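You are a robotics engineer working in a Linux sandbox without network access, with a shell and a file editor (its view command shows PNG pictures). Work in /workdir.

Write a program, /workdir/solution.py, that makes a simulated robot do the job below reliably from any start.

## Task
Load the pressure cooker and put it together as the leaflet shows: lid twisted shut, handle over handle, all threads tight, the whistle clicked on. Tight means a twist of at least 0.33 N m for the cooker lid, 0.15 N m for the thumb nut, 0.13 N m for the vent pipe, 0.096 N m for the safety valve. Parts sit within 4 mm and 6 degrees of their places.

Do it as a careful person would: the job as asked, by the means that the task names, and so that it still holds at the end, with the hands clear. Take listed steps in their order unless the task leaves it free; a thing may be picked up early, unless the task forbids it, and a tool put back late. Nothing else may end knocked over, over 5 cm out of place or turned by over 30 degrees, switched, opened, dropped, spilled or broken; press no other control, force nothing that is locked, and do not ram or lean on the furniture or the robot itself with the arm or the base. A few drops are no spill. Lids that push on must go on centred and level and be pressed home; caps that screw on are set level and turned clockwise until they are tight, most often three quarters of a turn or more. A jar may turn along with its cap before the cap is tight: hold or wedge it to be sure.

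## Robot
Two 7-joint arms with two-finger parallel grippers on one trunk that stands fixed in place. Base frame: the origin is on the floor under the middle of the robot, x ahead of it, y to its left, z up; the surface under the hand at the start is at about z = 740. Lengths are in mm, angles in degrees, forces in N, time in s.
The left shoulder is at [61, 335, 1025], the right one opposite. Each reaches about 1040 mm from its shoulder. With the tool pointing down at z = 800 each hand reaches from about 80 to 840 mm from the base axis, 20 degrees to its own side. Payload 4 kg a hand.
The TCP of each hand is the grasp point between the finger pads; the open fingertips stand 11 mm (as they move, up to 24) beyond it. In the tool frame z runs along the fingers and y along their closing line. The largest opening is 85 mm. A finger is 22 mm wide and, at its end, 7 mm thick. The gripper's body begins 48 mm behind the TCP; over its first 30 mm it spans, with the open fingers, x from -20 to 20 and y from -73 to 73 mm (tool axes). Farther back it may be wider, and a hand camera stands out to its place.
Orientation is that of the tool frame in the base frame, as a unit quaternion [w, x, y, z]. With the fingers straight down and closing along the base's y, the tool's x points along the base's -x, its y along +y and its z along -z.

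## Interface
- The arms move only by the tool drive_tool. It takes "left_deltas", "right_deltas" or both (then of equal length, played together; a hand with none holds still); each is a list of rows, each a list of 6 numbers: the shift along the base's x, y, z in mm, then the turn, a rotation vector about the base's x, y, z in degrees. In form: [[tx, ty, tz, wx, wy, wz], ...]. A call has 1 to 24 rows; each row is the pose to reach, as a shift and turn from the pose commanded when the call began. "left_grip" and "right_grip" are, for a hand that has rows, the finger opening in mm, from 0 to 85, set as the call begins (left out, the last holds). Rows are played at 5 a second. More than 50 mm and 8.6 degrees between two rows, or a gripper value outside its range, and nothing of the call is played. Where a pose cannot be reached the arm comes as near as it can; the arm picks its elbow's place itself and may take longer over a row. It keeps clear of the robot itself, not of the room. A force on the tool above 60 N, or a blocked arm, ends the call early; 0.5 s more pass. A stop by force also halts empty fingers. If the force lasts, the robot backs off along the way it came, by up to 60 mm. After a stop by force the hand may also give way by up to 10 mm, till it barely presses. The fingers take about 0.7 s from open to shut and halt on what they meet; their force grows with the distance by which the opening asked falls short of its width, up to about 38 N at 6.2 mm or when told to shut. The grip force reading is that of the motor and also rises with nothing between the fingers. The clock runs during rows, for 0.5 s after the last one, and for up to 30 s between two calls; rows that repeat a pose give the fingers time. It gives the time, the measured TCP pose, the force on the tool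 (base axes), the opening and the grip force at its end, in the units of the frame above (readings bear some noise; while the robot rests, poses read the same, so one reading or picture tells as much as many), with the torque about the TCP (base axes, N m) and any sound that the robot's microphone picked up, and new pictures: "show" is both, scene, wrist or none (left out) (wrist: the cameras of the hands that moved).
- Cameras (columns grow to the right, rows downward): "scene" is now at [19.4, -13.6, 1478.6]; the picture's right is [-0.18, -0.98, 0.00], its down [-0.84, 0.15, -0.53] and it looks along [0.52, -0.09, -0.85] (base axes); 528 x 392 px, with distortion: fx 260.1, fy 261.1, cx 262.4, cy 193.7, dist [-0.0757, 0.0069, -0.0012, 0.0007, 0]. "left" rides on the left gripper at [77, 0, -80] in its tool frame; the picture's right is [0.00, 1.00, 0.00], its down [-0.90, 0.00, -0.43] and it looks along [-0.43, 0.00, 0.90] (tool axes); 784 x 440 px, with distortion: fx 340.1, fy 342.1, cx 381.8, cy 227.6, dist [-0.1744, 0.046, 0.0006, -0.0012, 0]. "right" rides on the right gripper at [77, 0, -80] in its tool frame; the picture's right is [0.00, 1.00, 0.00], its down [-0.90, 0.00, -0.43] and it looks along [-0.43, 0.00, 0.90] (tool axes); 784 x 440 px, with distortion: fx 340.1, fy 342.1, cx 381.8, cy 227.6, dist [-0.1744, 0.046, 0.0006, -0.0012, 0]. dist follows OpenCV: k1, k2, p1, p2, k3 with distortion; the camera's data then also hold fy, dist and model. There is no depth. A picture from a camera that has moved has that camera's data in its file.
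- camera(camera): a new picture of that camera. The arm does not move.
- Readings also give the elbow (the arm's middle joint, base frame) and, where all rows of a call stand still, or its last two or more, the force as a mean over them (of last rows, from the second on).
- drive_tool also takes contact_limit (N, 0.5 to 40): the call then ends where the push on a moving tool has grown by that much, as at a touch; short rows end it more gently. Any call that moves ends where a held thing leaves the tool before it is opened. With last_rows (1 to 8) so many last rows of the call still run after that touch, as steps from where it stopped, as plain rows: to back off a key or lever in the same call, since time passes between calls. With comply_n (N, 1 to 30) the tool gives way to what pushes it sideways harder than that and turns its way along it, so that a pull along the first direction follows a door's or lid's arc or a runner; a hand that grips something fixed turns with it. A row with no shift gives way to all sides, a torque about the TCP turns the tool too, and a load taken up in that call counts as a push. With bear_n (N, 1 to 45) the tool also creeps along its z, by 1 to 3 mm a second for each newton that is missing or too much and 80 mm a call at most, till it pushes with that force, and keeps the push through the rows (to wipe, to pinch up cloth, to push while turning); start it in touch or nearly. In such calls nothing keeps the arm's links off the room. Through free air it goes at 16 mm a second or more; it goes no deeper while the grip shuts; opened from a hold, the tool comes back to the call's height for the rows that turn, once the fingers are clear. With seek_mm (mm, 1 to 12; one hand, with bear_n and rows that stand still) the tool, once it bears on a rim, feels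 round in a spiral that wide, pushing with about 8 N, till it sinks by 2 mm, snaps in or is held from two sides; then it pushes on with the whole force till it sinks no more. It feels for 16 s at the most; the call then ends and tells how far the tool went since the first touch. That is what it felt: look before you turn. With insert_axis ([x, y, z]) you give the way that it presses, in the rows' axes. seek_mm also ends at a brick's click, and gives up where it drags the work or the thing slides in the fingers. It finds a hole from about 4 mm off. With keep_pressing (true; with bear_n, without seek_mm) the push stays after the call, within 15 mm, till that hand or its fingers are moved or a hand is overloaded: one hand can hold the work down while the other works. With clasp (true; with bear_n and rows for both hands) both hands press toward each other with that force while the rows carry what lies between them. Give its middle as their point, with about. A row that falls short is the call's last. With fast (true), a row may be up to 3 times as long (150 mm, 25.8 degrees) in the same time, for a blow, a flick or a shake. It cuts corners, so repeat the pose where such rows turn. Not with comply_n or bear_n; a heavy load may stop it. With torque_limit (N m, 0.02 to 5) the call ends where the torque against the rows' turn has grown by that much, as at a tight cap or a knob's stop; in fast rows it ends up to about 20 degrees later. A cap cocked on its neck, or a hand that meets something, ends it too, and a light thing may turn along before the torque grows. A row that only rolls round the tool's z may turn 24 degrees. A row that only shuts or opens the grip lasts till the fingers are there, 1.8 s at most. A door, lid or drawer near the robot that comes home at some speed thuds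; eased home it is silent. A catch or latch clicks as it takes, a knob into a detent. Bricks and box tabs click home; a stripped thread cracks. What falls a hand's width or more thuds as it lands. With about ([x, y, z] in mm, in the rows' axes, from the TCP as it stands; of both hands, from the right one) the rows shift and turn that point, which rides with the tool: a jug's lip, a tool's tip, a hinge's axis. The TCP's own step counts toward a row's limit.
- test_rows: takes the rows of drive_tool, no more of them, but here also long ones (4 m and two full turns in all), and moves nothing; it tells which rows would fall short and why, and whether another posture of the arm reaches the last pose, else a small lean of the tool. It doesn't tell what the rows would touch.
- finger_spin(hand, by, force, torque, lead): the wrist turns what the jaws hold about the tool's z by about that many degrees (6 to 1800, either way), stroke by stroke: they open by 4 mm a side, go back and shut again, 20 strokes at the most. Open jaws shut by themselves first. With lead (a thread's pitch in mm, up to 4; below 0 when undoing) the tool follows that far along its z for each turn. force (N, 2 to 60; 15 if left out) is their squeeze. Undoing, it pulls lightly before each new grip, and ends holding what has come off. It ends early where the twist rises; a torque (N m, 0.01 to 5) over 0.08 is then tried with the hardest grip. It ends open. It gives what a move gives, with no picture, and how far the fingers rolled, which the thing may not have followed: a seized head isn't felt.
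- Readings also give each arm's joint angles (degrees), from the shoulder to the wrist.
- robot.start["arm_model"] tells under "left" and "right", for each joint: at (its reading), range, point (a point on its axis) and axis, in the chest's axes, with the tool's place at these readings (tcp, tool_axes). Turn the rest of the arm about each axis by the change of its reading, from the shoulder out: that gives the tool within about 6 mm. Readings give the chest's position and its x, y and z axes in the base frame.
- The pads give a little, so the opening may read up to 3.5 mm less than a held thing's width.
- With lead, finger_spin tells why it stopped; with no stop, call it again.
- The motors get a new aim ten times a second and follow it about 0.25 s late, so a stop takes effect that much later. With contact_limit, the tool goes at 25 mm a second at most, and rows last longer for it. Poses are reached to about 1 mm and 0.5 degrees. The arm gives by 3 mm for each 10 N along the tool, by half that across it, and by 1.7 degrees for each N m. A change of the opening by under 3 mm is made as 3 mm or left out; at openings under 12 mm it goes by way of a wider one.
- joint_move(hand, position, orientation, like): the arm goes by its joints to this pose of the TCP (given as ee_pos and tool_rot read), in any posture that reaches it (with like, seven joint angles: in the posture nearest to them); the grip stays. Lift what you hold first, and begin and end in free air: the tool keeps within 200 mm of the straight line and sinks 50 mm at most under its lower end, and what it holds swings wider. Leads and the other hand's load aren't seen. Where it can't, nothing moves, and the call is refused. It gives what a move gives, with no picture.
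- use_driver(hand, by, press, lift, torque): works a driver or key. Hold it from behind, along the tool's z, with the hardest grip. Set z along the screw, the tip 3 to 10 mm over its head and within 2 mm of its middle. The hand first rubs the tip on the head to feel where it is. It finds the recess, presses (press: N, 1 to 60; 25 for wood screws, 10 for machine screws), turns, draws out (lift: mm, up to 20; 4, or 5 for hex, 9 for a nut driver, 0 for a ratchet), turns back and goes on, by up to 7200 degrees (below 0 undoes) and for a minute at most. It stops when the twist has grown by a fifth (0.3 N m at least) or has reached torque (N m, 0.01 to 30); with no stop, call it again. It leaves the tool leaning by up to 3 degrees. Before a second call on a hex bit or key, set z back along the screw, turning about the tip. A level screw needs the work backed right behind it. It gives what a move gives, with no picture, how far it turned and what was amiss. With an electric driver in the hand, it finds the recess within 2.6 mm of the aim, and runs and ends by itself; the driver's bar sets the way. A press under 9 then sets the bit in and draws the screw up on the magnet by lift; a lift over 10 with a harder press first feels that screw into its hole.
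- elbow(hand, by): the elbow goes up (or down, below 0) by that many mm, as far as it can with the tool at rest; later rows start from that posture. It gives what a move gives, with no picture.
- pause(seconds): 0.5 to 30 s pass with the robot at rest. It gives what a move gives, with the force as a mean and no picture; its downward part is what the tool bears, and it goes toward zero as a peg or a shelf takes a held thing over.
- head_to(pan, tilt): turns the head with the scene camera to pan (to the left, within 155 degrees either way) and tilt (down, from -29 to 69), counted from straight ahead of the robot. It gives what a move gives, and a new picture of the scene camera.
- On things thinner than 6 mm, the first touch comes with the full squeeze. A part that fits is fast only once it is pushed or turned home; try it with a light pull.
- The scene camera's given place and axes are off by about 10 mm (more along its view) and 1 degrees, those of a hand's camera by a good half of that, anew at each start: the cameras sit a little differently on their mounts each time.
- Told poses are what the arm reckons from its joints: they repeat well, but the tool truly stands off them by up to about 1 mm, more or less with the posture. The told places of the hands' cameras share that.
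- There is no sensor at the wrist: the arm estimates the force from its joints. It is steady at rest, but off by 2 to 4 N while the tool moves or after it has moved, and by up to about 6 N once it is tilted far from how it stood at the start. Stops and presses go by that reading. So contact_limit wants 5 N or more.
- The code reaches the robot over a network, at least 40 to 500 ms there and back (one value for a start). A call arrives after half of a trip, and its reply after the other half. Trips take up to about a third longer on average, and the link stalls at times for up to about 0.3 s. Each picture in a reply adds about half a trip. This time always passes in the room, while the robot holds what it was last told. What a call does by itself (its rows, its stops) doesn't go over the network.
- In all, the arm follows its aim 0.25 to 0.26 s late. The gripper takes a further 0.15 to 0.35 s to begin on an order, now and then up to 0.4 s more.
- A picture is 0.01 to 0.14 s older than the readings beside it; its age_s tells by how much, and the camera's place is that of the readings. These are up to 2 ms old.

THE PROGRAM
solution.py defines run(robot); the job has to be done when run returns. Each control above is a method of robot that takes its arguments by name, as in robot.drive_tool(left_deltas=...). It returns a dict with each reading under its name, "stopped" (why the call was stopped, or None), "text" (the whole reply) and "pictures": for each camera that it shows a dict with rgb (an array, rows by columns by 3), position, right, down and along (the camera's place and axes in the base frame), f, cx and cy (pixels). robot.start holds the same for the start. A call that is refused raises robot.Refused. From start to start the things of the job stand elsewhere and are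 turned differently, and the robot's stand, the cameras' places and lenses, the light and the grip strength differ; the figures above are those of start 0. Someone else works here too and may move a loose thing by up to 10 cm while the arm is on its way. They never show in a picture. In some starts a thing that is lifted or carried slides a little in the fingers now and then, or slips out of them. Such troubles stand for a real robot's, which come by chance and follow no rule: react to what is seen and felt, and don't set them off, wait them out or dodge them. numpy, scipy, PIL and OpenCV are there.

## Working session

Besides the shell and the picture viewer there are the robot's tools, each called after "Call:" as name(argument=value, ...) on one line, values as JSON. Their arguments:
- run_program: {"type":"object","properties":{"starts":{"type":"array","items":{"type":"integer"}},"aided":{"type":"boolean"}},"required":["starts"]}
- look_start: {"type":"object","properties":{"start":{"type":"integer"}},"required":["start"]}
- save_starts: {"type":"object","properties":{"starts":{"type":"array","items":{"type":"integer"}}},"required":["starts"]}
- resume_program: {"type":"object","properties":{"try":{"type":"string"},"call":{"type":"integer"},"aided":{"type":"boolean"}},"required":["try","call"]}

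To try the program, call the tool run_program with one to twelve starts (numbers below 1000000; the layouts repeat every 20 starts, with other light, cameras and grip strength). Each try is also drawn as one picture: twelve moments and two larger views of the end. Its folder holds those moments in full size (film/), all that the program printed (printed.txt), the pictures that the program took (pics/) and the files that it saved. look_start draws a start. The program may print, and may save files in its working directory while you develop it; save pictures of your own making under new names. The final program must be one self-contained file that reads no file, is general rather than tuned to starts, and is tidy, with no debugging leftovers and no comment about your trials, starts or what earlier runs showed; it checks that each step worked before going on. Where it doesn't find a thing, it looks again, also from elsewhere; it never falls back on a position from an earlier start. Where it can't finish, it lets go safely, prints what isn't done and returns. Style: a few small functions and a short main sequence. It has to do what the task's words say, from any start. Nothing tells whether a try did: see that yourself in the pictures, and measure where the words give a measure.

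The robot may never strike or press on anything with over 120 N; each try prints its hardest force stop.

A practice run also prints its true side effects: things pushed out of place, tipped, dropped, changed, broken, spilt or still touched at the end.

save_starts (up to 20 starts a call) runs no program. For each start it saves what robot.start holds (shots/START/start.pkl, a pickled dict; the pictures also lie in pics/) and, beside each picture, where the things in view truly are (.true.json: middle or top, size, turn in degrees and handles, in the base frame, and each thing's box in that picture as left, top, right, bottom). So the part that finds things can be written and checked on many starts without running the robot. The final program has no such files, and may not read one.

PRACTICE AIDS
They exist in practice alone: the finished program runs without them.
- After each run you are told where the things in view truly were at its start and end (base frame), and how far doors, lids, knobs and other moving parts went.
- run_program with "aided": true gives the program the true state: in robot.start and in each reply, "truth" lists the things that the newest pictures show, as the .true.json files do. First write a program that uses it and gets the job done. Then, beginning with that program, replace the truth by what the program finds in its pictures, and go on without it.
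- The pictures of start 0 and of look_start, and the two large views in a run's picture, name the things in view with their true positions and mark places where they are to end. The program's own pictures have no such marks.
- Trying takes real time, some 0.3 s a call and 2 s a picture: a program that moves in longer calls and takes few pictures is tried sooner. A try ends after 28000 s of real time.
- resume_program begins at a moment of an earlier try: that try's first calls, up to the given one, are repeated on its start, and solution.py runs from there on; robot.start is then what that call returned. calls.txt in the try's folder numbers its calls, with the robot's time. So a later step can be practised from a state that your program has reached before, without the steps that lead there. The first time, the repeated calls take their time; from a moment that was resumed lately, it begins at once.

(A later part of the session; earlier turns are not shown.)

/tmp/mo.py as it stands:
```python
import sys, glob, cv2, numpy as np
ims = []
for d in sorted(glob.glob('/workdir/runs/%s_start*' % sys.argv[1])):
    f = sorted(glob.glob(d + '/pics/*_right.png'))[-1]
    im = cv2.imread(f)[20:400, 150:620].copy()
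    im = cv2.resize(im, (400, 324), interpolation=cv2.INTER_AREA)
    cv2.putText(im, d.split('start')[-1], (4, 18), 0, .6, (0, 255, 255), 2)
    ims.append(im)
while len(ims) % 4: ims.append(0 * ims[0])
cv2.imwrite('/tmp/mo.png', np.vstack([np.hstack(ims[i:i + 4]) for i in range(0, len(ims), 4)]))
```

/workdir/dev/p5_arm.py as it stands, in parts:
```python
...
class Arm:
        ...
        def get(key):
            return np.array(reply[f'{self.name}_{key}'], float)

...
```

Call:
run_program(starts=[7014,7113,7211,7300,7402,7504,7607,7709,7815,7916,8018,8119])

```text
start 7014: the program ran to its end; ended at 1371 s after 481 calls; force stops 0; side effects: none; picture: runs/068_start7014/film.png
truly, at the start (base frame, mm): pressure cooker middle [667.0, 90.0, 805.0], turned -101.0 degrees; ring trivet middle [539.0, -120.0, 752.0], turned -91.0 degrees; dal pan middle [698.0, -149.0, 765.0], turned -91.0 degrees; rice pan middle [542.0, -278.0, 765.0], turned -91.0 degrees; pan cover middle [544.0, 322.0, 757.0], turned -91.0 degrees; gasket middle [698.0, -149.0, 755.0], turned -91.0 degrees; lid handle middle [696.0, 281.0, 758.0], turned -91.0 degrees; fibre washer middle [516.0, 525.0, 753.0], turned -91.0 degrees; fibre washer middle [515.0, 473.0, 753.0], turned -91.0 degrees; cooker lid middle [699.0, 433.0, 770.0], turned 179.0 degrees; thumb nut middle [569.0, 521.0, 750.0], turned -91.0 degrees; thumb nut middle [568.0, 469.0, 750.0], turned -91.0 degrees; vent pipe middle [747.0, -308.0, 760.0], turned -91.0 degrees; safety valve middle [526.0, 403.0, 752.0], turned 73.0 degrees; whistle weight middle [672.0, -307.0, 761.0], turned -91.0 degrees; cooker pans tray middle [633.0, -201.0, 746.0], turned -91.0 degrees
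truly, at the end (base frame, mm): pressure cooker middle [598.0, 114.0, 805.0], turned -105.0 degrees; lid handle middle [659.0, 99.0, 894.0], turned -104.0 degrees; fibre washer middle [522.0, 172.0, 887.0], turned 76.0 degrees; fibre washer middle [546.0, 128.0, 897.0], turned 75.0 degrees; cooker lid middle [564.0, 124.0, 883.0], turned -104.0 degrees; thumb nut middle [647.0, 103.0, 907.0], turned 91.0 degrees; thumb nut middle [599.0, 115.0, 907.0], turned 138.0 degrees; safety valve middle [522.0, 171.0, 898.0], turned -6.0 degrees; whistle weight middle [546.0, 128.0, 931.0], turned -16.0 degrees; cooker lid tray middle [638.0, 402.0, 746.0], turned -91.0 degrees
the pot was not gripped

start 7113: the program ran to its end; ended at 1396 s after 475 calls; force stops 0; side effects: none; picture: runs/068_start7113/film.png
truly, at the start (base frame, mm): pressure cooker middle [523.0, 11.0, 805.0], turned -100.0 degrees; ring trivet middle [437.0, -203.0, 752.0], turned -86.0 degrees; dal pan middle [598.0, -220.0, 765.0], turned -86.0 degrees; rice pan middle [453.0, -361.0, 765.0], turned -86.0 degrees; pan cover middle [440.0, 298.0, 757.0], turned -88.0 degrees; gasket middle [598.0, -220.0, 755.0], turned -86.0 degrees; lid handle middle [594.0, 265.0, 758.0], turned -88.0 degrees; fibre washer middle [402.0, 500.0, 753.0], turned -88.0 degrees; fibre washer middle [404.0, 448.0, 753.0], turned -88.0 degrees; cooker lid middle [590.0, 417.0, 770.0], turned -178.0 degrees; thumb nut middle [455.0, 499.0, 750.0], turned -88.0 degrees; thumb nut middle [457.0, 447.0, 750.0], turned -88.0 degrees; vent pipe middle [660.0, -374.0, 760.0], turned -86.0 degrees; safety valve middle [431.0, 387.0, 752.0], turned -71.0 degrees; whistle weight middle [585.0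, -379.0, 761.0], turned -86.0 degrees; cooker pans tray middle [538.0, -277.0, 746.0], turned -86.0 degrees
truly, at the end (base frame, mm): pressure cooker middle [526.0, 9.0, 805.0], turned -106.0 degrees; lid handle middle [586.0, -6.0, 894.0], turned -105.0 degrees; fibre washer middle [450.0, 67.0, 887.0], turned 55.0 degrees; fibre washer middle [474.0, 23.0, 897.0], turned 76.0 degrees; cooker lid middle [491.0, 19.0, 883.0], turned -105.0 degrees; thumb nut middle [574.0, -3.0, 907.0], turned 92.0 degrees; thumb nut middle [526.0, 10.0, 907.0], turned 143.0 degrees; safety valve middle [450.0, 67.0, 898.0], turned 174.0 degrees; whistle weight middle [474.0, 24.0, 931.0], turned -12.0 degrees; cooker lid tray middle [530.0, 383.0, 746.0], turned -88.0 degrees; cooker pans tray middle [538.0, -277.0, 746.0], turned -86.0 degrees

start 7211: the program ran to its end; ended at 1455 s after 471 calls; force stops 0; side effects: none; picture: runs/068_start7211/film.png
truly, at the start (base frame, mm): pressure cooker middle [588.0, -120.0, 805.0], turned -93.0 degrees; ring trivet middle [448.0, -358.0, 752.0], turned -87.0 degrees; dal pan middle [609.0, -378.0, 765.0], turned -87.0 degrees; rice pan middle [461.0, -516.0, 765.0], turned -87.0 degrees; pan cover middle [453.0, 165.0, 757.0], turned -88.0 degrees; gasket middle [609.0, -378.0, 755.0], turned -87.0 degrees; lid handle middle [671.0, 105.0, 758.0], turned -92.0 degrees; fibre washer middle [415.0, 367.0, 753.0], turned -88.0 degrees; fibre washer middle [417.0, 315.0, 753.0], turned -88.0 degrees; cooker lid middle [603.0, 284.0, 770.0], turned -178.0 degrees; thumb nut middle [468.0, 366.0, 750.0], turned -88.0 degrees; thumb nut middle [470.0, 314.0, 750.0], turned -88.0 degrees; vent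 pipe middle [667.0, -534.0, 760.0], turned -87.0 degrees; safety valve middle [466.0, 255.0, 752.0], turned 135.0 degrees; whistle weight middle [592.0, -537.0, 761.0], turned -87.0 degrees; cooker pans tray middle [548.0, -434.0, 746.0], turned -87.0 degrees
truly, at the end (base frame, mm): pressure cooker middle [529.0, -75.0, 805.0], turned -99.0 degrees; lid handle middle [591.0, -81.0, 894.0], turned -97.0 degrees; fibre washer middle [446.0, -27.0, 888.0], turned 84.0 degrees; fibre washer middle [476.0, -66.0, 897.0], turned -97.0 degrees; cooker lid middle [493.0, -69.0, 883.0], turned -97.0 degrees; thumb nut middle [579.0, -80.0, 907.0], turned 100.0 degrees; thumb nut middle [529.0, -74.0, 907.0], turned 162.0 degrees; vent pipe middle [475.0, -67.0, 915.0], turned -5.0 degrees; safety valve middle [446.0, -27.0, 898.0], turned 61.0 degrees; whistle weight middle [475.0, -67.0, 931.0], turned 12.0 degrees; cooker pans tray middle [548.0, -434.0, 746.0], turned -87.0 degrees; cooker lid tray middle [544.0, 250.0, 746.0], turned -88.0 degrees

start 7300: the program ran to its end; ended at 1453 s after 463 calls; force stops 0; side effects: none; picture: runs/068_start7300/film.png
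truly, at the start (base frame, mm): pressure cooker middle [465.0, -89.0, 805.0], turned -88.0 degrees; ring trivet middle [353.0, -303.0, 752.0], turned -92.0 degrees; dal pan middle [512.0, -335.0, 765.0], turned -92.0 degrees; rice pan middle [354.0, -462.0, 765.0], turned -92.0 degrees; pan cover middle [354.0, 150.0, 757.0], turned -86.0 degrees; gasket middle [512.0, -335.0, 755.0], turned -92.0 degrees; lid handle middle [618.0, 110.0, 757.0], turned 104.0 degrees; fibre washer middle [309.0, 351.0, 753.0], turned -86.0 degrees; fibre washer middle [312.0, 299.0, 753.0], turned -86.0 degrees; cooker lid middle [499.0, 274.0, 770.0], turned -176.0 degrees; thumb nut middle [362.0, 351.0, 750.0], turned -86.0 degrees; thumb nut middle [365.0, 299.0, 750.0], turned -86.0 degrees; vent pipe middle [559.0, -494.0, 760.0], turned -92.0 degrees; safety valve middle [331.0, 246.0, 752.0], turned -86.0 degrees; whistle weight middle [484.0, -492.0, 761.0], turned -92.0 degrees; cooker pans tray middle [446.0, -386.0, 746.0], turned -92.0 degrees
truly, at the end (base frame, mm): pressure cooker middle [467.0, -91.0, 805.0], turned -94.0 degrees; lid handle middle [528.0, -95.0, 894.0], turned -94.0 degrees; fibre washer middle [381.0, -49.0, 887.0], turned -94.0 degrees; fibre washer middle [414.0, -87.0, 897.0], turned -94.0 degrees; cooker lid middle [431.0, -88.0, 883.0], turned -94.0 degrees; thumb nut middle [467.0, -91.0, 907.0], turned 175.0 degrees; thumb nut middle [517.0, -94.0, 907.0], turned 171.0 degrees; safety valve middle [381.0, -49.0, 898.0], turned -176.0 degrees; whistle weight middle [413.0, -87.0, 931.0], turned 17.0 degrees; cooker pans tray middle [446.0, -386.0, 746.0], turned -92.0 degrees; cooker lid tray middle [441.0, 238.0, 746.0], turned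 -86.0 degrees
the thumb nut is not where it was

start 7402: the program ran to its end; ended at 1371 s after 488 calls; force stops 0; side effects: none; picture: runs/068_start7402/film.png
truly, at the start (base frame, mm): pressure cooker middle [484.0, 18.0, 805.0], turned -75.0 degrees; ring trivet middle [348.0, -214.0, 752.0], turned -94.0 degrees; dal pan middle [506.0, -252.0, 765.0], turned -94.0 degrees; rice pan middle [343.0, -372.0, 765.0], turned -94.0 degrees; pan cover middle [367.0, 251.0, 757.0], turned -85.0 degrees; gasket middle [506.0, -252.0, 755.0], turned -94.0 degrees; lid handle middle [603.0, 207.0, 758.0], turned 88.0 degrees; fibre washer middle [317.0, 450.0, 753.0], turned -85.0 degrees; fibre washer middle [321.0, 398.0, 753.0], turned -85.0 degrees; cooker lid middle [509.0, 378.0, 770.0], turned -175.0 degrees; thumb nut middle [370.0, 452.0, 750.0], turned -85.0 degrees; thumb nut middle [374.0, 400.0, 750.0], turned -85.0 degrees; vent pipe middle [546.0, -413.0, 760.0], turned -94.0 degrees; safety valve middle [312.0, 356.0, 752.0], turned 21.0 degrees; whistle weight middle [471.0, -408.0, 761.0], turned -94.0 degrees; cooker pans tray middle [438.0, -300.0, 746.0], turned -94.0 degrees
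truly, at the end (base frame, mm): pressure cooker middle [486.0, 18.0, 805.0], turned -83.0 degrees; lid handle middle [546.0, 27.0, 894.0], turned -81.0 degrees; fibre washer middle [394.0, 43.0, 887.0], turned 98.0 degrees; fibre washer middle [433.0, 11.0, 897.0], turned 99.0 degrees; cooker lid middle [450.0, 13.0, 883.0], turned -83.0 degrees; thumb nut middle [535.0, 25.0, 908.0], turned 39.0 degrees; thumb nut middle [486.0, 18.0, 907.0], turned 163.0 degrees; safety valve middle [394.0, 42.0, 898.0], turned -105.0 degrees; whistle weight middle [432.0, 11.0, 931.0], turned 30.0 degrees; cooker lid tray middle [452.0, 341.0, 746.0], turned -85.0 degrees; cooker pans tray middle [438.0, -300.0, 746.0], turned -94.0 degrees
the handle slipped from the fingers

start 7504: the program ran to its end; ended at 1361 s after 490 calls; force stops 0; side effects: none; picture: runs/068_start7504/film.png
truly, at the start (base frame, mm): pressure cooker middle [499.0, 81.0, 805.0], turned -102.0 degrees; ring trivet middle [386.0, -177.0, 752.0], turned -91.0 degrees; dal pan middle [546.0, -207.0, 765.0], turned -91.0 degrees; rice pan middle [390.0, -335.0, 765.0], turned -91.0 degrees; pan cover middle [393.0, 291.0, 757.0], turned -90.0 degrees; gasket middle [546.0, -207.0, 755.0], turned -91.0 degrees; lid handle middle [546.0, 253.0, 758.0], turned -90.0 degrees; fibre washer middle [361.0, 494.0, 753.0], turned -90.0 degrees; fibre washer middle [361.0, 442.0, 753.0], turned -90.0 degrees; cooker lid middle [546.0, 405.0, 770.0], turned -180.0 degrees; thumb nut middle [414.0, 491.0, 750.0], turned -90.0 degrees; thumb nut middle [414.0, 439.0, 750.0], turned -90.0 degrees; vent pipe middle [595.0, -365.0, 760.0], turned -91.0 degrees; safety valve middle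 [341.0, 380.0, 752.0], turned 144.0 degrees; whistle weight middle [520.0, -364.0, 761.0], turned -91.0 degrees; cooker pans tray middle [481.0, -259.0, 746.0], turned -91.0 degrees
truly, at the end (base frame, mm): pressure cooker middle [500.0, 79.0, 805.0], turned -108.0 degrees; lid handle middle [559.0, 62.0, 894.0], turned -107.0 degrees; fibre washer middle [427.0, 140.0, 887.0], turned 73.0 degrees; fibre washer middle [449.0, 96.0, 897.0], turned 93.0 degrees; cooker lid middle [466.0, 90.0, 883.0], turned -107.0 degrees; thumb nut middle [548.0, 65.0, 907.0], turned 87.0 degrees; thumb nut middle [500.0, 80.0, 907.0], turned 133.0 degrees; safety valve middle [427.0, 140.0, 898.0], turned -9.0 degrees; whistle weight middle [449.0, 96.0, 931.0], turned -18.0 degrees; cooker lid tray middle [486.0, 373.0, 746.0], turned -90.0 degrees; cooker pans tray middle [481.0, -259.0, 746.0], turned -91.0 degrees
the safety valve slipped from the fingers

start 7607: the program ran to its end; ended at 1402 s after 488 calls; force stops 0; side effects: none; picture: runs/068_start7607/film.png
truly, at the start (base frame, mm): pressure cooker middle [563.0, -78.0, 805.0], turned -94.0 degrees; ring trivet middle [435.0, -312.0, 752.0], turned -87.0 degrees; dal pan middle [596.0, -332.0, 765.0], turned -87.0 degrees; rice pan middle [448.0, -470.0, 765.0], turned -87.0 degrees; pan cover middle [439.0, 130.0, 757.0], turned -95.0 degrees; gasket middle [596.0, -332.0, 755.0], turned -87.0 degrees; lid handle middle [705.0, 59.0, 756.0], turned 83.0 degrees; fibre washer middle [426.0, 335.0, 753.0], turned -95.0 degrees; fibre washer middle [421.0, 283.0, 753.0], turned -95.0 degrees; cooker lid middle [602.0, 230.0, 770.0], turned 175.0 degrees; thumb nut middle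 [478.0, 327.0, 750.0], turned -95.0 degrees; thumb nut middle [473.0, 275.0, 750.0], turned -95.0 degrees; vent pipe middle [654.0, -488.0, 760.0], turned -87.0 degrees; safety valve middle [469.0, 229.0, 752.0], turned -118.0 degrees; whistle weight middle [579.0, -491.0, 761.0], turned -87.0 degrees; cooker lid tray middle [539.0, 203.0, 746.0], turned -95.0 degrees
truly, at the end (base frame, mm): pressure cooker middle [537.0, -63.0, 805.0], turned -100.0 degrees; lid handle middle [597.0, -73.0, 894.0], turned -100.0 degrees; fibre washer middle [484.0, -54.0, 897.0], turned 80.0 degrees; fibre washer middle [456.0, -13.0, 887.0], turned -99.0 degrees; cooker lid middle [501.0, -57.0, 883.0], turned -99.0 degrees; thumb nut middle [586.0, -71.0, 907.0], turned -128.0 degrees; thumb nut middle [537.0, -63.0, 907.0], turned 175.0 degrees; safety valve middle [456.0, -13.0, 898.0], turned 178.0 degrees; whistle weight middle [484.0, -54.0, 931.0], turned 11.0 degrees; cooker pans tray middle [534.0, -388.0, 746.0], turned -87.0 degrees; cooker lid tray middle [539.0, 203.0, 746.0], turned -95.0 degrees

start 7709: the program ran to its end; ended at 1325 s after 485 calls; force stops 0; side effects: none; picture: runs/068_start7709/film.png
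truly, at the start (base frame, mm): pressure cooker middle [589.0, 100.0, 805.0], turned -98.0 degrees; ring trivet middle [496.0, -103.0, 752.0], turned -89.0 degrees; dal pan middle [657.0, -128.0, 765.0], turned -89.0 degrees; rice pan middle [504.0, -261.0, 765.0], turned -89.0 degrees; pan cover middle [504.0, 329.0, 757.0], turned -88.0 degrees; gasket middle [657.0, -128.0, 755.0], turned -89.0 degrees; lid handle middle [658.0, 295.0, 758.0], turned -88.0 degrees; fibre washer middle [466.0, 531.0, 753.0], turned -88.0 degrees; fibre washer middle [468.0, 479.0, 753.0], turned -88.0 degrees; cooker lid middle [654.0, 447.0, 770.0], turned -178.0 degrees; thumb nut middle [519.0, 529.0, 750.0], turned -88.0 degrees; thumb nut middle [521.0, 477.0, 750.0], turned -88.0 degrees; vent pipe middle [710.0, -285.0, 760.0], turned -89.0 degrees; safety valve middle [502.0, 424.0, 752.0], turned 173.0 degrees; whistle weight middle [635.0, -286.0, 761.0], turned -89.0 degrees; cooker lid tray middle [595.0, 413.0, 746.0], turned -88.0 degrees
truly, at the end (base frame, mm): pressure cooker middle [592.0, 97.0, 805.0], turned -104.0 degrees; lid handle middle [653.0, 85.0, 894.0], turned -103.0 degrees; fibre washer middle [540.0, 110.0, 897.0], turned 78.0 degrees; fibre washer middle [514.0, 152.0, 887.0], turned 77.0 degrees; cooker lid middle [557.0, 106.0, 883.0], turned -103.0 degrees; thumb nut middle [641.0, 87.0, 907.0], turned 92.0 degrees; thumb nut middle [592.0, 98.0, 907.0], turned 144.0 degrees; safety valve middle [514.0, 152.0, 898.0], turned 56.0 degrees; whistle weight middle [540.0, 110.0, 931.0], turned -12.0 degrees; cooker lid tray middle [595.0, 413.0, 746.0], turned -88.0 degrees; cooker pans tray middle [593.0, -182.0, 746.0], turned -89.0 degrees
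the fingers met something at the trivet

start 7815: the program ran to its end; ended at 1469 s after 511 calls; force stops 0; side effects: none; picture: runs/068_start7815/film.png
truly, at the start (base frame, mm): pressure cooker middle [593.0, 34.0, 805.0], turned -80.0 degrees; ring trivet middle [437.0, -222.0, 752.0], turned -85.0 degrees; dal pan middle [599.0, -234.0, 765.0], turned -85.0 degrees; rice pan middle [458.0, -379.0, 765.0], turned -85.0 degrees; pan cover middle [437.0, 245.0, 757.0], turned -92.0 degrees; gasket middle [599.0, -234.0, 755.0], turned -85.0 degrees; lid handle middle [589.0, 201.0, 758.0], turned -92.0 degrees; fibre washer middle [412.0, 449.0, 753.0], turned -92.0 degrees; fibre washer middle [411.0, 397.0, 753.0], turned -92.0 degrees; cooker lid middle [594.0, 353.0, 770.0], turned 178.0 degrees; thumb nut middle [465.0, 444.0, 750.0], turned -92.0 degrees; thumb nut middle [464.0, 392.0, 750.0], turned -92.0 degrees; vent pipe middle [665.0, -387.0, 760.0], turned -85.0 degrees; safety valve middle [464.0, 341.0, 752.0], turned 36.0 degrees; whistle weight middle [590.0, -394.0, 761.0], turned -85.0 degrees; cooker pans tray middle [540.0, -293.0, 746.0], turned -85.0 degrees
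truly, at the end (base frame, mm): pressure cooker middle [597.0, 32.0, 805.0], turned -87.0 degrees; lid handle middle [660.0, 39.0, 894.0], turned -86.0 degrees; fibre washer middle [507.0, 63.0, 887.0], turned 116.0 degrees; fibre washer middle [543.0, 29.0, 897.0], turned 95.0 degrees; cooker lid middle [561.0, 31.0, 883.0], turned -86.0 degrees; thumb nut middle [647.0, 38.0, 907.0], turned 111.0 degrees; thumb nut middle [597.0, 34.0, 907.0], turned 150.0 degrees; safety valve middle [507.0, 63.0, 898.0], turned -48.0 degrees; whistle weight middle [543.0, 30.0, 931.0], turned 14.0 degrees; cooker lid tray middle [533.0, 323.0, 746.0], turned -92.0 degrees; cooker pans tray middle [540.0, -293.0, 746.0], turned -85.0 degrees
the whistle slipped from the fingers

start 7916: the program ran to its end; ended at 1485 s after 470 calls; force stops 0; side effects: none; picture: runs/068_start7916/film.png
truly, at the start (base frame, mm): pressure cooker middle [556.0, 4.0, 805.0], turned -104.0 degrees; ring trivet middle [452.0, -214.0, 752.0], turned -90.0 degrees; dal pan middle [612.0, -241.0, 765.0], turned -90.0 degrees; rice pan middle [458.0, -372.0, 765.0], turned -90.0 degrees; pan cover middle [467.0, 245.0, 757.0], turned -84.0 degrees; gasket middle [612.0, -241.0, 755.0], turned -90.0 degrees; lid handle middle [703.0, 222.0, 758.0], turned 105.0 degrees; fibre washer middle [413.0, 443.0, 753.0], turned -84.0 degrees; fibre washer middle [419.0, 391.0, 753.0], turned -84.0 degrees; cooker lid middle [607.0, 375.0, 770.0], turned -174.0 degrees; thumb nut middle [466.0, 446.0, 750.0], turned -84.0 degrees; thumb nut middle [472.0, 394.0, 750.0], turned -84.0 degrees; vent pipe middle [663.0, -399.0, 760.0], turned -90.0 degrees; safety valve middle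 [440.0, 339.0, 752.0], turned -84.0 degrees; whistle weight middle [588.0, -399.0, 761.0], turned -90.0 degrees; cooker pans tray middle [548.0, -294.0, 746.0], turned -90.0 degrees
truly, at the end (base frame, mm): pressure cooker middle [559.0, 1.0, 805.0], turned -110.0 degrees; lid handle middle [618.0, -18.0, 894.0], turned -109.0 degrees; fibre washer middle [488.0, 65.0, 887.0], turned 72.0 degrees; fibre washer middle [508.0, 19.0, 897.0], turned 72.0 degrees; cooker lid middle [525.0, 14.0, 883.0], turned -109.0 degrees; thumb nut middle [607.0, -14.0, 907.0], turned 83.0 degrees; thumb nut middle [559.0, 2.0, 907.0], turned 144.0 degrees; safety valve middle [488.0, 65.0, 898.0], turned 169.0 degrees; whistle weight middle [508.0, 20.0, 931.0], turned -20.0 degrees; cooker lid tray middle [551.0, 337.0, 746.0], turned -84.0 degrees; cooker pans tray middle [548.0, -294.0, 746.0], turned -90.0 degrees

start 8018: the program ran to its end; ended at 1707 s after 558 calls; force stops 0; side effects: none; picture: runs/068_start8018/film.png
truly, at the start (base frame, mm): pressure cooker middle [524.0, -8.0, 805.0], turned -77.0 degrees; ring trivet middle [431.0, -227.0, 752.0], turned -91.0 degrees; dal pan middle [591.0, -257.0, 765.0], turned -91.0 degrees; rice pan middle [435.0, -385.0, 765.0], turned -91.0 degrees; pan cover middle [471.0, 238.0, 757.0], turned -82.0 degrees; gasket middle [591.0, -257.0, 755.0], turned -91.0 degrees; lid handle middle [653.0, 176.0, 746.0], turned -83.0 degrees; fibre washer middle [411.0, 434.0, 753.0], turned -82.0 degrees; fibre washer middle [418.0, 383.0, 753.0], turned -82.0 degrees; cooker lid middle [607.0, 372.0, 770.0], turned -172.0 degrees; thumb nut middle [464.0, 439.0, 750.0], turned -82.0 degrees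; thumb nut middle [471.0, 387.0, 750.0], turned -82.0 degrees; vent pipe middle [639.0, -416.0, 760.0], turned -91.0 degrees; safety valve middle [377.0, 310.0, 748.0], turned 70.0 degrees; whistle weight middle [564.0, -415.0, 761.0], turned -91.0 degrees; cooker pans tray middle [526.0, -309.0, 746.0], turned -91.0 degrees
truly, at the end (base frame, mm): pressure cooker middle [528.0, -10.0, 805.0], turned -86.0 degrees; lid handle middle [590.0, -4.0, 894.0], turned -85.0 degrees; fibre washer middle [437.0, 19.0, 887.0], turned 119.0 degrees; fibre washer middle [474.0, -13.0, 897.0], turned 96.0 degrees; cooker lid middle [492.0, -12.0, 883.0], turned -85.0 degrees; thumb nut middle [528.0, -9.0, 907.0], turned 113.0 degrees; thumb nut middle [578.0, -4.0, 907.0], turned -178.0 degrees; safety valve middle [437.0, 19.0, 898.0], turned -47.0 degrees; whistle weight middle [474.0, -13.0, 931.0], turned 26.0 degrees; cooker pans tray middle [526.0, -309.0, 746.0], turned -91.0 degrees; cooker lid tray middle [552.0, 332.0, 746.0], turned -82.0 degrees
the rice pan slipped from the fingers
the handle lay against the tray's rim

start 8119: the program ran to its end; ended at 1393 s after 480 calls; force stops 0; side effects: none; picture: runs/068_start8119/film.png
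truly, at the start (base frame, mm): pressure cooker middle [485.0, -16.0, 805.0], turned -76.0 degrees; ring trivet middle [350.0, -264.0, 752.0], turned -82.0 degrees; dal pan middle [513.0, -268.0, 765.0], turned -82.0 degrees; rice pan middle [379.0, -420.0, 765.0], turned -82.0 degrees; pan cover middle [332.0, 239.0, 757.0], turned -90.0 degrees; gasket middle [513.0, -268.0, 755.0], turned -82.0 degrees; lid handle middle [545.0, 188.0, 758.0], turned 102.0 degrees; fibre washer middle [300.0, 442.0, 753.0], turned -90.0 degrees; fibre washer middle [300.0, 390.0, 753.0], turned -90.0 degrees; cooker lid middle [485.0, 353.0, 770.0], turned 180.0 degrees; thumb nut middle [353.0, 439.0, 750.0], turned -90.0 degrees; thumb nut middle [353.0, 387.0, 750.0], turned -90.0 degrees; vent pipe middle [586.0, -417.0, 760.0], turned -82.0 degrees; safety valve middle [316.0, 326.0, 752.0], turned -90.0 degrees; whistle weight middle [512.0, -428.0, 761.0], turned -82.0 degrees; cooker pans tray middle [457.0, -330.0, 746.0], turned -82.0 degrees
truly, at the end (base frame, mm): pressure cooker middle [488.0, -19.0, 805.0], turned -82.0 degrees; lid handle middle [550.0, -10.0, 894.0], turned -83.0 degrees; fibre washer middle [435.0, -26.0, 897.0], turned 98.0 degrees; fibre washer middle [396.0, 5.0, 887.0], turned 98.0 degrees; cooker lid middle [453.0, -23.0, 883.0], turned -81.0 degrees; thumb nut middle [538.0, -10.0, 907.0], turned -25.0 degrees; thumb nut middle [488.0, -18.0, 907.0], turned 158.0 degrees; safety valve middle [396.0, 4.0, 898.0], turned -162.0 degrees; whistle weight middle [435.0, -26.0, 931.0], turned 30.0 degrees; cooker lid tray middle [425.0, 321.0, 746.0], turned -90.0 degrees; cooker pans tray middle [457.0, -330.0, 746.0], turned -82.0 degrees
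the cover was not gripped
```

```bash
cd /workdir; cat /tmp/mo2.py; python3 /tmp/mo.py 068; python3 /tmp/mo2.py 068; ls runs/068_start7402; grep -n "finger_spin" runs/068_start7402/calls.txt | cut -c1-260 | head -30
```

```text
import sys, glob, cv2, numpy as np, os
ims = []
for d in sorted(glob.glob('/workdir/runs/%s_start*' % sys.argv[1])):
    fs = sorted(glob.glob(d + '/pics/*_right.png'))
    n = np.array([int(os.path.basename(f).split('_')[0]) for f in fs])
    f = fs[np.diff(n).argmax()]
    im = cv2.imread(f)[20:400, 150:620].copy()
    im = cv2.resize(im, (400, 324), interpolation=cv2.INTER_AREA)
    cv2.putText(im, d.split('start')[-1], (4, 18), 0, .6, (0, 255, 255), 2)
    ims.append(im)
while len(ims) % 4: ims.append(0 * ims[0])
cv2.imwrite('/tmp/mo2.png', np.vstack([np.hstack(ims[i:i + 4]) for i in range(0, len(ims), 4)]))
calls.txt
film
film.png
pics
printed.txt
solution.py
260:260 481.5 s finger_spin
262:262 550.3 s finger_spin
264:264 616.1 s finger_spin
266:266 630.0 s finger_spin
296:296 745.4 s finger_spin
298:298 814.8 s finger_spin
300:300 853.3 s finger_spin
302:302 859.9 s finger_spin
304:304 866.3 s finger_spin
306:306 872.9 s finger_spin
308:308 885.6 s finger_spin
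310:310 892.0 s finger_spin
312:312 898.3 s finger_spin
314:314 912.6 s finger_spin
410:410 1119.2 s finger_spin
412:412 1146.7 s finger_spin
414:414 1160.5 s finger_spin
443:443 1257.8 s finger_spin
445:445 1299.0 s finger_spin
447:447 1312.8 s finger_spin
```

View /tmp/mo.png

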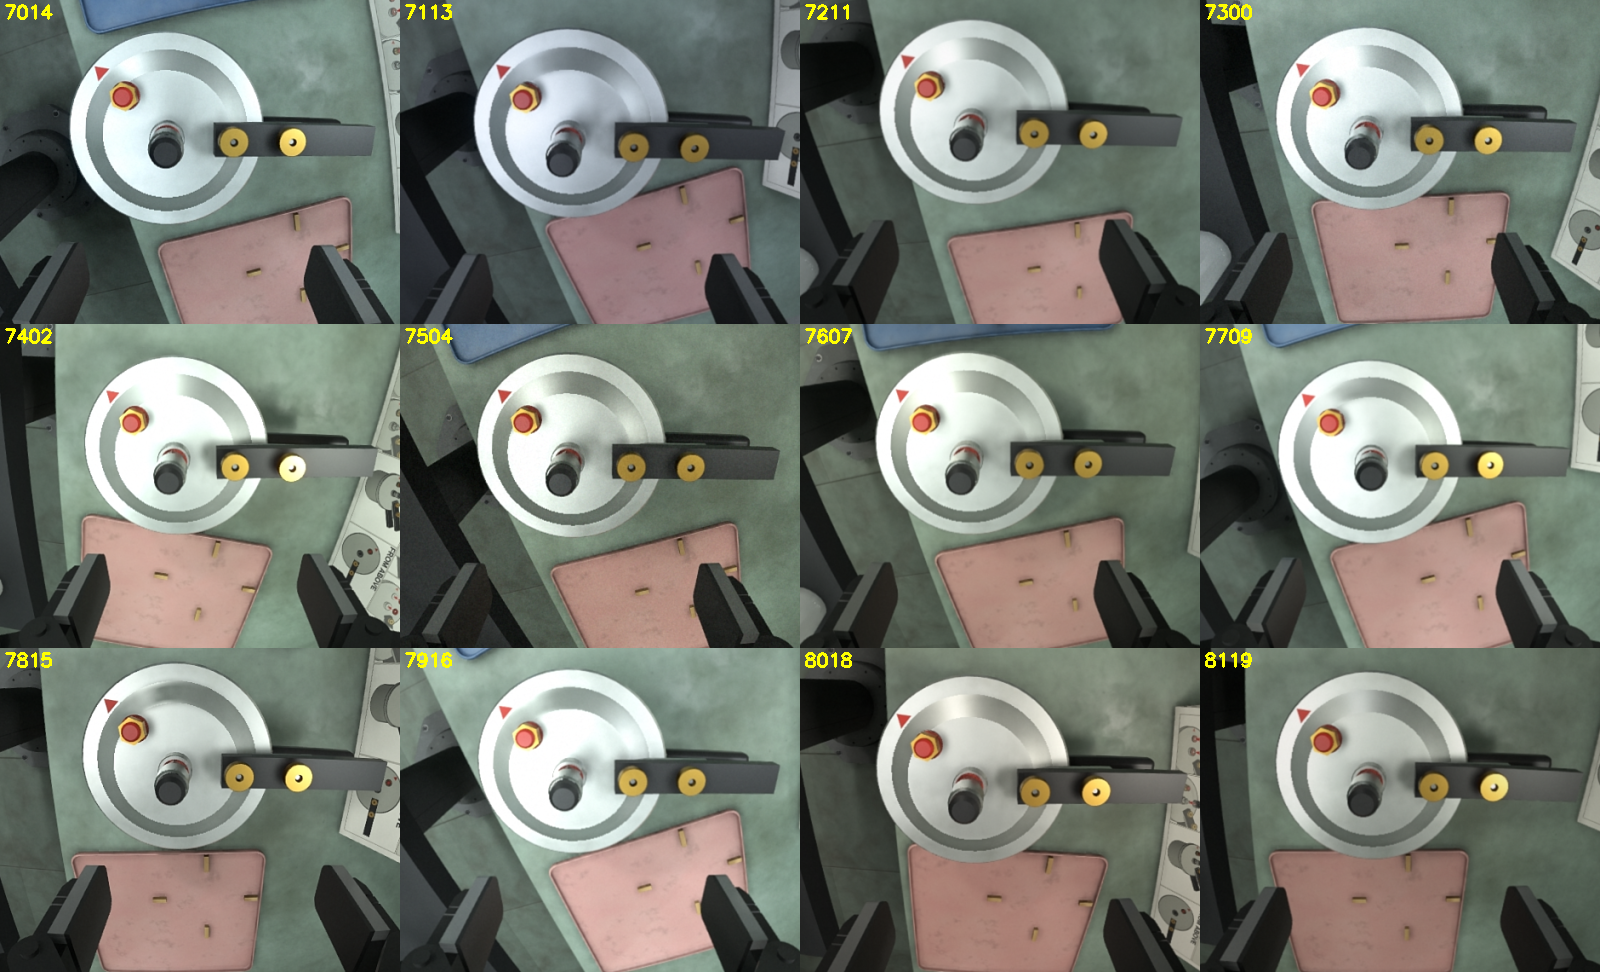

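View /tmp/mo2.png

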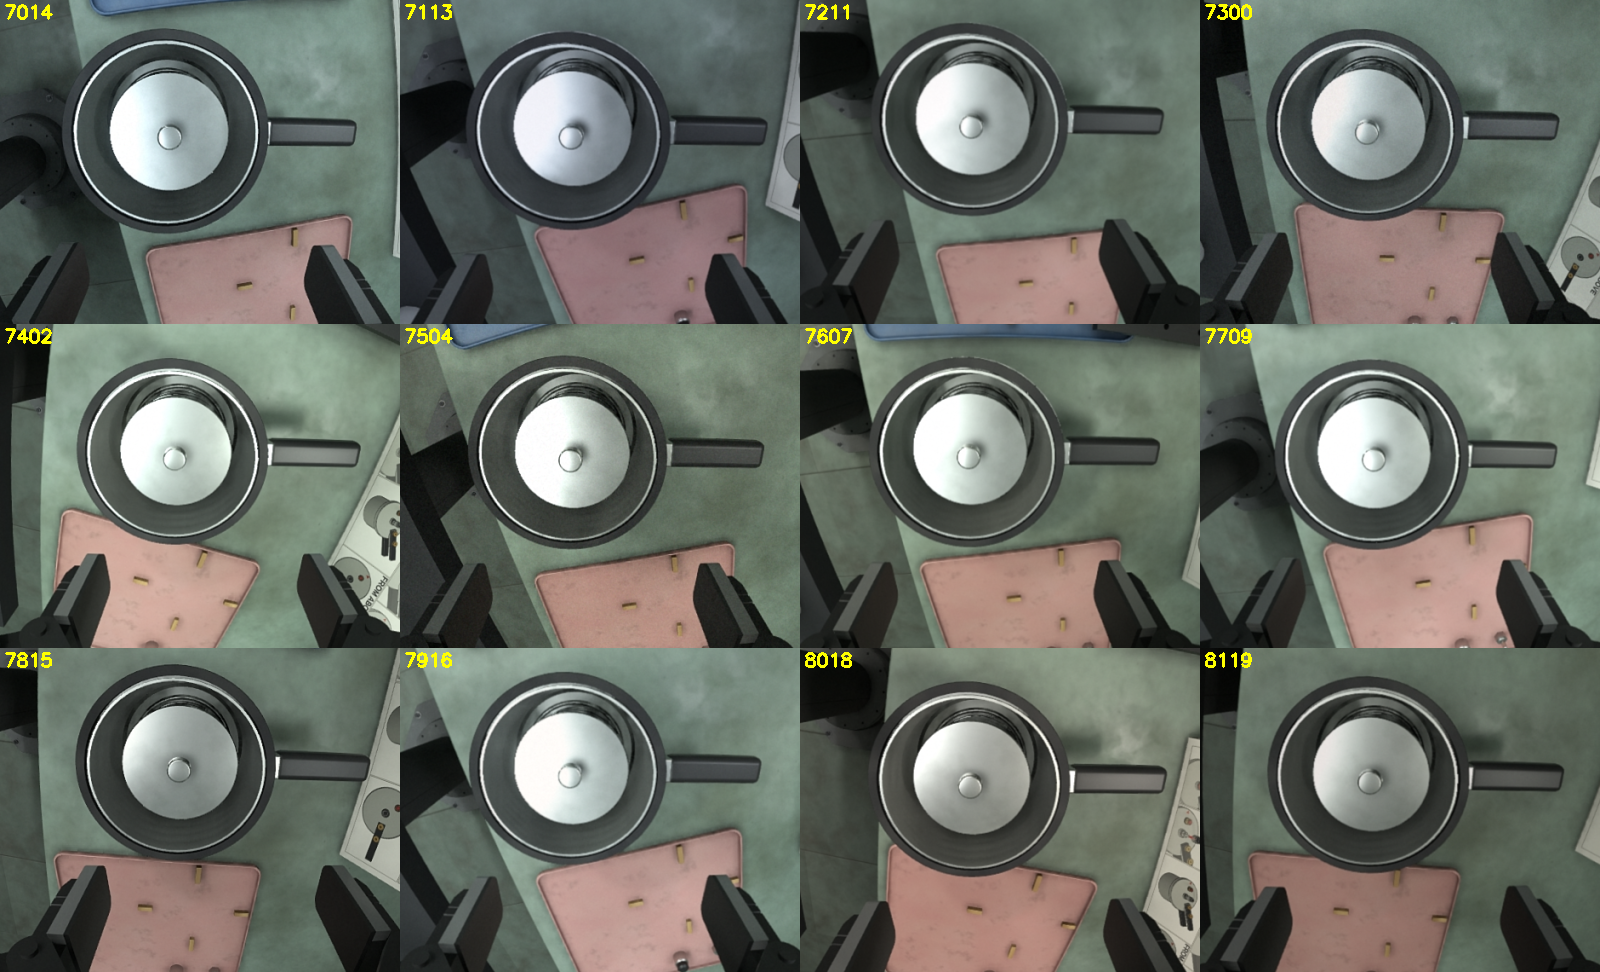

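```bash
cd /workdir; sed -n '255,320p' runs/068_start7402/calls.txt | awk '{printf "%s:%s:%s  ", $1,$2,substr($4,1,5)}'; echo; for d in runs/068_*; do echo -n "$d "; awk '$4=="finger_spin"{printf "%.0f ", $2-p} {p=$2}' $d/calls.txt; echo; done
cat > solution.py <<'E'
import numpy as np
def run(robot):
    def show(tag, r):
        print(tag, r.get('fingers rolled'), (r.get('stopped') or '')[-60:], r['left_ee_pos'], r['left_contact_force'], r['left_torque'], r['left_gripper_width'])
    def truth():
        r = robot.camera(camera='left'); r2 = robot.camera(camera='scene')
        seen = set()
        for t in r['truth'] + r2['truth']:
            if t['name'] in ('thumb nut', 'lid handle', 'cooker lid') and (t['name'], tuple(t['centre'])) not in seen:
                seen.add((t['name'], tuple(t['centre']))); print('   ', t['name'], t['centre'], t['yaw'], t['tilt'], t['foot_top_z'])
    show('start', robot.start); truth()
    for torque in (.22, .22, .3):
        show('spin %s' % torque, robot.finger_spin(hand='left', by=30, force=60, torque=torque, lead=1.25)); truth()
E
```

```text
255:401.0:drive  256:402.2:drive  257:403.0:drive  258:403.9:drive  259:406.3:drive  260:481.5:finge  261:482.4:drive  262:550.3:finge  263:551.1:drive  264:616.1:finge  265:617.0:drive  266:630.0:finge  267:630.8:drive  268:632.1:drive  269:633.3:drive  270:636.5:drive  271:641.0:drive  272:641.1:camer  273:643.7:drive  274:643.8:camer  275:645.1:drive  276:646.0:drive  277:646.8:drive  278:648.4:drive  279:649.8:drive  280:651.0:drive  281:656.5:drive  282:658.2:drive  283:658.3:camer  284:659.6:drive  285:659.7:camer  286:660.9:drive  287:661.7:drive  288:662.5:drive  289:665.1:drive  290:665.9:drive  291:666.0:camer  292:667.4:drive  293:668.2:drive  294:669.0:drive  295:671.6:drive  296:745.4:finge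  297:746.2:drive  298:814.8:finge  299:815.6:drive  300:853.3:finge  301:854.1:drive  302:859.9:finge  303:860.8:drive  304:866.3:finge  305:867.1:drive  306:872.9:finge  307:873.7:drive  308:885.6:finge  309:886.5:drive  310:892.0:finge  311:892.8:drive  312:898.3:finge  313:899.1:drive  314:912.6:finge  315:913.4:drive  316:914.7:drive  317:916.1:drive  318:919.7:drive  319:923.3:drive  320:923.4:camer  
runs/068_start7014 63 62 73 6 13 69 63 71 5 14 60 35 13 70 25 13 
runs/068_start7113 67 65 70 14 61 70 71 5 13 59 34 13 69 25 13 
runs/068_start7211 66 68 71 14 64 61 64 5 14 70 37 13 74 23 13 
runs/068_start7300 73 66 65 6 14 69 67 73 5 6 13 62 36 14 60 39 14 
runs/068_start7402 75 68 65 13 74 69 38 6 6 6 12 6 6 14 71 27 13 59 40 13 
runs/068_start7504 65 62 70 5 13 66 69 72 6 14 73 37 14 61 26 13 
runs/068_start7607 69 66 68 6 14 62 67 66 6 13 64 35 13 60 37 12 
runs/068_start7709 71 68 70 5 5 12 60 71 53 5 13 63 36 13 67 27 13 
runs/068_start7815 67 66 5 13 5 13 13 6 5 22 5 5 5 72 6 6 6 14 5 5 6 14 13 60 60 70 5 13 68 35 13 61 25 12 
runs/068_start7916 68 69 65 6 6 13 62 60 72 6 6 13 72 37 14 68 25 13 
runs/068_start8018 71 62 25 6 6 5 14 6 5 5 17 6 5 5 22 5 5 5 25 14 5 14 38 14 71 72 44 6 5 5 16 14 66 27 14 61 40 13 
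runs/068_start8119 66 69 66 13 70 66 75 6 14 72 27 13 73 22 13 
```

Call:
resume_program(try="068_start7402", call=315, aided=true)

```text
start 7402: the program ran to its end; ended at 940 s after 11 calls; force stops 0; side effects: none; picture: runs/069_start7402/film.png
truly, at the start (base frame, mm): pressure cooker middle [484.0, 18.0, 805.0], turned -75.0 degrees; ring trivet middle [348.0, -214.0, 752.0], turned -94.0 degrees; dal pan middle [506.0, -252.0, 765.0], turned -94.0 degrees; rice pan middle [343.0, -372.0, 765.0], turned -94.0 degrees; pan cover middle [367.0, 251.0, 757.0], turned -85.0 degrees; gasket middle [506.0, -252.0, 755.0], turned -94.0 degrees; lid handle middle [603.0, 207.0, 758.0], turned 88.0 degrees; fibre washer middle [317.0, 450.0, 753.0], turned -85.0 degrees; fibre washer middle [321.0, 398.0, 753.0], turned -85.0 degrees; cooker lid middle [509.0, 378.0, 770.0], turned -175.0 degrees; thumb nut middle [370.0, 452.0, 750.0], turned -85.0 degrees; thumb nut middle [374.0, 400.0, 750.0], turned -85.0 degrees; vent pipe middle [546.0, -413.0, 760.0], turned -94.0 degrees; safety valve middle [312.0, 356.0, 752.0], turned 21.0 degrees; whistle weight middle [471.0, -408.0, 761.0], turned -94.0 degrees; cooker pans tray middle [438.0, -300.0, 746.0], turned -94.0 degrees
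truly, at the end (base frame, mm): pressure cooker middle [486.0, 18.0, 805.0], turned -83.0 degrees; lid handle middle [547.0, 28.0, 894.0], turned -80.0 degrees; fibre washer middle [316.0, 450.0, 753.0], turned -85.0 degrees; fibre washer middle [321.0, 398.0, 753.0], turned -85.0 degrees; cooker lid middle [451.0, 14.0, 884.0], turned -82.0 degrees; thumb nut middle [536.0, 26.0, 908.0], turned -57.0 degrees; thumb nut middle [486.0, 19.0, 907.0], turned 164.0 degrees; vent pipe middle [546.0, -413.0, 760.0], turned -94.0 degrees; safety valve middle [312.0, 356.0, 752.0], turned 21.0 degrees; whistle weight middle [471.0, -407.0, 761.0], turned -94.0 degrees; cooker leaflet middle [813.0, -14.0, 873.0], turned -89.0 degrees; cooker pans tray middle [438.0, -300.0, 746.0], turned -94.0 degrees; cooker lid tray middle [452.0, 341.0, 746.0], turned -85.0 degrees
start None  [537.3, 26.6, 921.8] [0.0, 1.6, -1.6] [-0.24, 0.07, -0.03] 44.0
    lid handle [547.0, 29.0, 894.0] -80.0 0 [888.0, 901.0]
    cooker lid [451.0, 14.0, 884.0] -81.0 0 [857.0, 910.0]
    thumb nut [536.0, 27.0, 908.0] 40.0 0 [902.0, 915.0]
    thumb nut [486.0, 19.0, 907.0] 164.0 0 [901.0, 914.0]
spin 0.22 30.0  [537.5, 26.2, 925.2] [0.0, 0.7, -0.3] [-0.1, 0.14, -0.01] 35.2
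    lid handle [547.0, 29.0, 894.0] -80.0 0 [888.0, 901.0]
    cooker lid [451.0, 14.0, 884.0] -82.0 0 [857.0, 910.0]
    thumb nut [536.0, 26.0, 908.0] 6.0 0 [902.0, 915.0]
    thumb nut [486.0, 19.0, 907.0] 164.0 0 [901.0, 914.0]
spin 0.22 30.0  [536.4, 26.5, 925.3] [1.7, 1.0, -0.3] [-0.1, 0.29, -0.02] 34.8
    lid handle [547.0, 28.0, 894.0] -80.0 0 [888.0, 901.0]
    cooker lid [451.0, 14.0, 884.0] -82.0 0 [857.0, 910.0]
    thumb nut [536.0, 26.0, 908.0] -26.0 0 [902.0, 915.0]
    thumb nut [486.0, 19.0, 907.0] 164.0 0 [901.0, 914.0]
spin 0.3 30.0  [536.4, 26.6, 925.2] [0.7, 1.0, -2.2] [-0.14, 0.09, -0.06] 34.8
    lid handle [547.0, 28.0, 894.0] -80.0 0 [888.0, 901.0]
    cooker lid [451.0, 14.0, 884.0] -82.0 0 [857.0, 910.0]
    thumb nut [536.0, 26.0, 908.0] -57.0 0 [901.0, 914.0]
    thumb nut [486.0, 19.0, 907.0] 164.0 0 [901.0, 914.0]
```

```bash
cd /workdir; cp dev/final_068.py solution.py
```

```text
(no output)
```

```bash
cd /workdir; for d in runs/068_start7402 runs/068_start7815 runs/068_start8018 runs/068_start7709; do echo "$d"; awk '{t=$2-p; p=$2} $4=="finger_spin"{printf "%s:%.0f ", $1,t; last=$1} $4=="camera"&&$1>225{printf "c%s ", $1}' $d/calls.txt; echo; done; grep -h -A14 "^== thumb" runs/056_start*/dev.txt | head -30 | cut -c1-190
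```

```text
runs/068_start7402
c227 c229 c236 c238 c240 c248 c250 260:75 262:68 264:65 266:13 c272 c274 c283 c285 c291 296:74 298:69 300:38 302:6 304:6 306:6 308:12 310:6 312:6 314:14 c320 c322 c331 c333 c344 c346 c348 c357 c359 c372 c374 c376 c388 c390 c398 c400 410:71 412:27 414:13 c421 c423 c431 c433 443:59 445:40 447:13 c454 c456 c464 c466 c484 
runs/068_start7815
c233 c235 c241 246:67 248:66 250:5 252:13 254:5 256:13 258:13 260:6 262:5 264:22 266:5 268:5 270:5 272:72 274:6 276:6 278:6 280:14 282:5 284:5 286:6 288:14 290:13 c296 c298 c307 c309 c315 320:60 322:60 324:70 326:5 328:13 c334 c336 c345 c347 c359 c361 c363 c372 c374 c380 c388 c390 c392 c400 c402 412:68 414:35 416:13 c422 c424 c432 c434 444:61 446:25 448:12 c455 c457 c467 c469 c471 c477 c479 c507 
runs/068_start8018
c230 c232 c234 c236 c244 c246 c254 c256 c258 c267 c269 c275 280:71 282:62 284:25 286:6 288:6 290:5 292:14 294:6 296:5 298:5 300:17 302:6 304:5 306:5 308:22 310:5 312:5 314:5 316:25 318:14 320:5 322:14 324:38 326:14 c332 c334 c342 c344 354:71 356:72 358:44 360:6 362:5 364:5 366:16 368:14 c374 c376 c383 c385 c398 c400 c402 c411 c413 c419 c427 c429 c431 c443 c445 c453 c455 470:66 472:27 474:14 c481 c483 c491 c493 c499 504:61 506:40 508:13 c515 c517 c525 c527 c554 
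runs/068_start7709
c229 c231 c239 c241 c243 c251 c253 263:71 265:68 267:70 269:5 271:5 273:12 c279 c281 c290 c292 302:60 304:71 306:53 308:5 310:13 c316 c318 c327 c329 c347 c349 c351 c360 c362 c371 c373 c375 c384 c386 396:63 398:36 400:13 c406 c408 c416 c418 428:67 430:27 432:13 c439 c441 c449 c451 c481 
== thumb nut #228 t382
  measure [230, 232] [472.0 394.7 744.0] y-0.0 t0.0 err [-0.   0.7 -0. ] met 0.90 1.00
  picked #237 w 24.5 held [-0.0 0.0 -26.0] y165.0 t0.0 yaw -165 j7 56
  #240 held [0.9 -0.2 -26.0] y165.0 t0.0 | [560.2 3.1 939.5] y-124.3 t0.4 err [ 0.2  1.1 -0.5]
  track [240] [509.2 20.3 856.7] y-19.3 t0.0 err [ 0.2  0.4 -0.3] -0.3 met 0.85
  #242 held [0.8 -0.0 -26.0] y165.3 t0.0 | [559.8 2.2 915.0] y-124.0 t0.4 err [ 0.8  1.2 -0. ]
  track [240, 242] [509.0 20.3 856.7] y-19.2 t0.0 err [ 0.   0.5 -0.3] -0.2 met 0.85 0.84
  lower #246 True [557.6 3.4 909.8] y-124.0 t0.4 [0.  0.2 2.7]
  slip (0, 3) gap 10.1 [0.  0.2 2.7] [ 0.1  2.5 10.1]
  lower #251 True [560.3 3.1 906.4] y-124.0 t0.4 [-0.1 -0.5  1.3]
  slip (0, 0) gap 6.7 [-0.1 -0.5  1.3] [0.5 0.1 6.7]
  spin 1800 10 0.06 810.0  [560.4 2.7 929.8] y-19.8 t0.8 [-31.9 152.4]
  spin 1800 10 0.06 730.0  [560.3 2.7 927.4] y-30.1 t0.6 [-40.9 158.5]
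  spin 1800 10 0.06 605.0 t rose to the torque asked for [560.5 2.1 925.7] y130.2 t0.6 [-6.9 13.6]
  spin 12 60 0.22 12.0  [560.3 2.1 925.6] y118.4 t0.1 [-9.7 24. ]
--
== thumb nut #264 t636
  measure [266, 268] [466.2 446.2 744.0] y0.0 t0.0 err [0.2 0.2 0. ] met 0.98 1.00
  picked #273 w 23.2 held [0.0 0.0 -26.2] y105.0 t0.0 yaw -105 j7 -40
  #277 held [1.5 0.1 -26.2] y105.0 t0.0 | [607.8 -12.8 939.3] y175.8 t0.2 err [-0.2  1.2 -0.7]
  track [277] [508.6 20.4 856.7] y-19.4 t0.0 err [-0.4  0.6 -0.3] -0.4 met 0.84
  #279 held [0.8 0.2 -26.2] y105.2 t0.0 | [606.3 -15.5 914.6] y176.0 t0.2 err [ 0.3  0.5 -0.4]
  track [277, 279] [508.6 20.4 856.7] y-19.4 t0.0 err [-0.4  0.5 -0.3] -0.4 met 0.83 0.78
  lower #283 True [603.6 -12.6 910.0] y176.0 t0.2 [-0.6 -0.7  3. ]
  slip (0, 3) gap 10.3 [-0.6 -0.7  3. ] [ 0.5  3.4 10.3]
  lower #288 True [607.0 -14.2 906.7] y175.5 t0.3 [ 0.6 -1.4  2.4]
  slip (0, 0) gap 7.0 [ 0.6 -1.4  2.4] [ 0.  -0.2  7. ]
  spin 1800 10 0.06 810.0  [606.8 -14.3 930.8] y-20.0 t0.3 [-33.6 156.2]
  spin 1800 10 0.06 720.0  [607.5 -14.3 928.5] y-20.1 t0.3 [-33.4 156.3]
  spin 1800 10 0.06 604.0 t rose to the torque asked for [607.2 -13.8 925.6] y133.0 t0.7 [-5.1 13.1]
```

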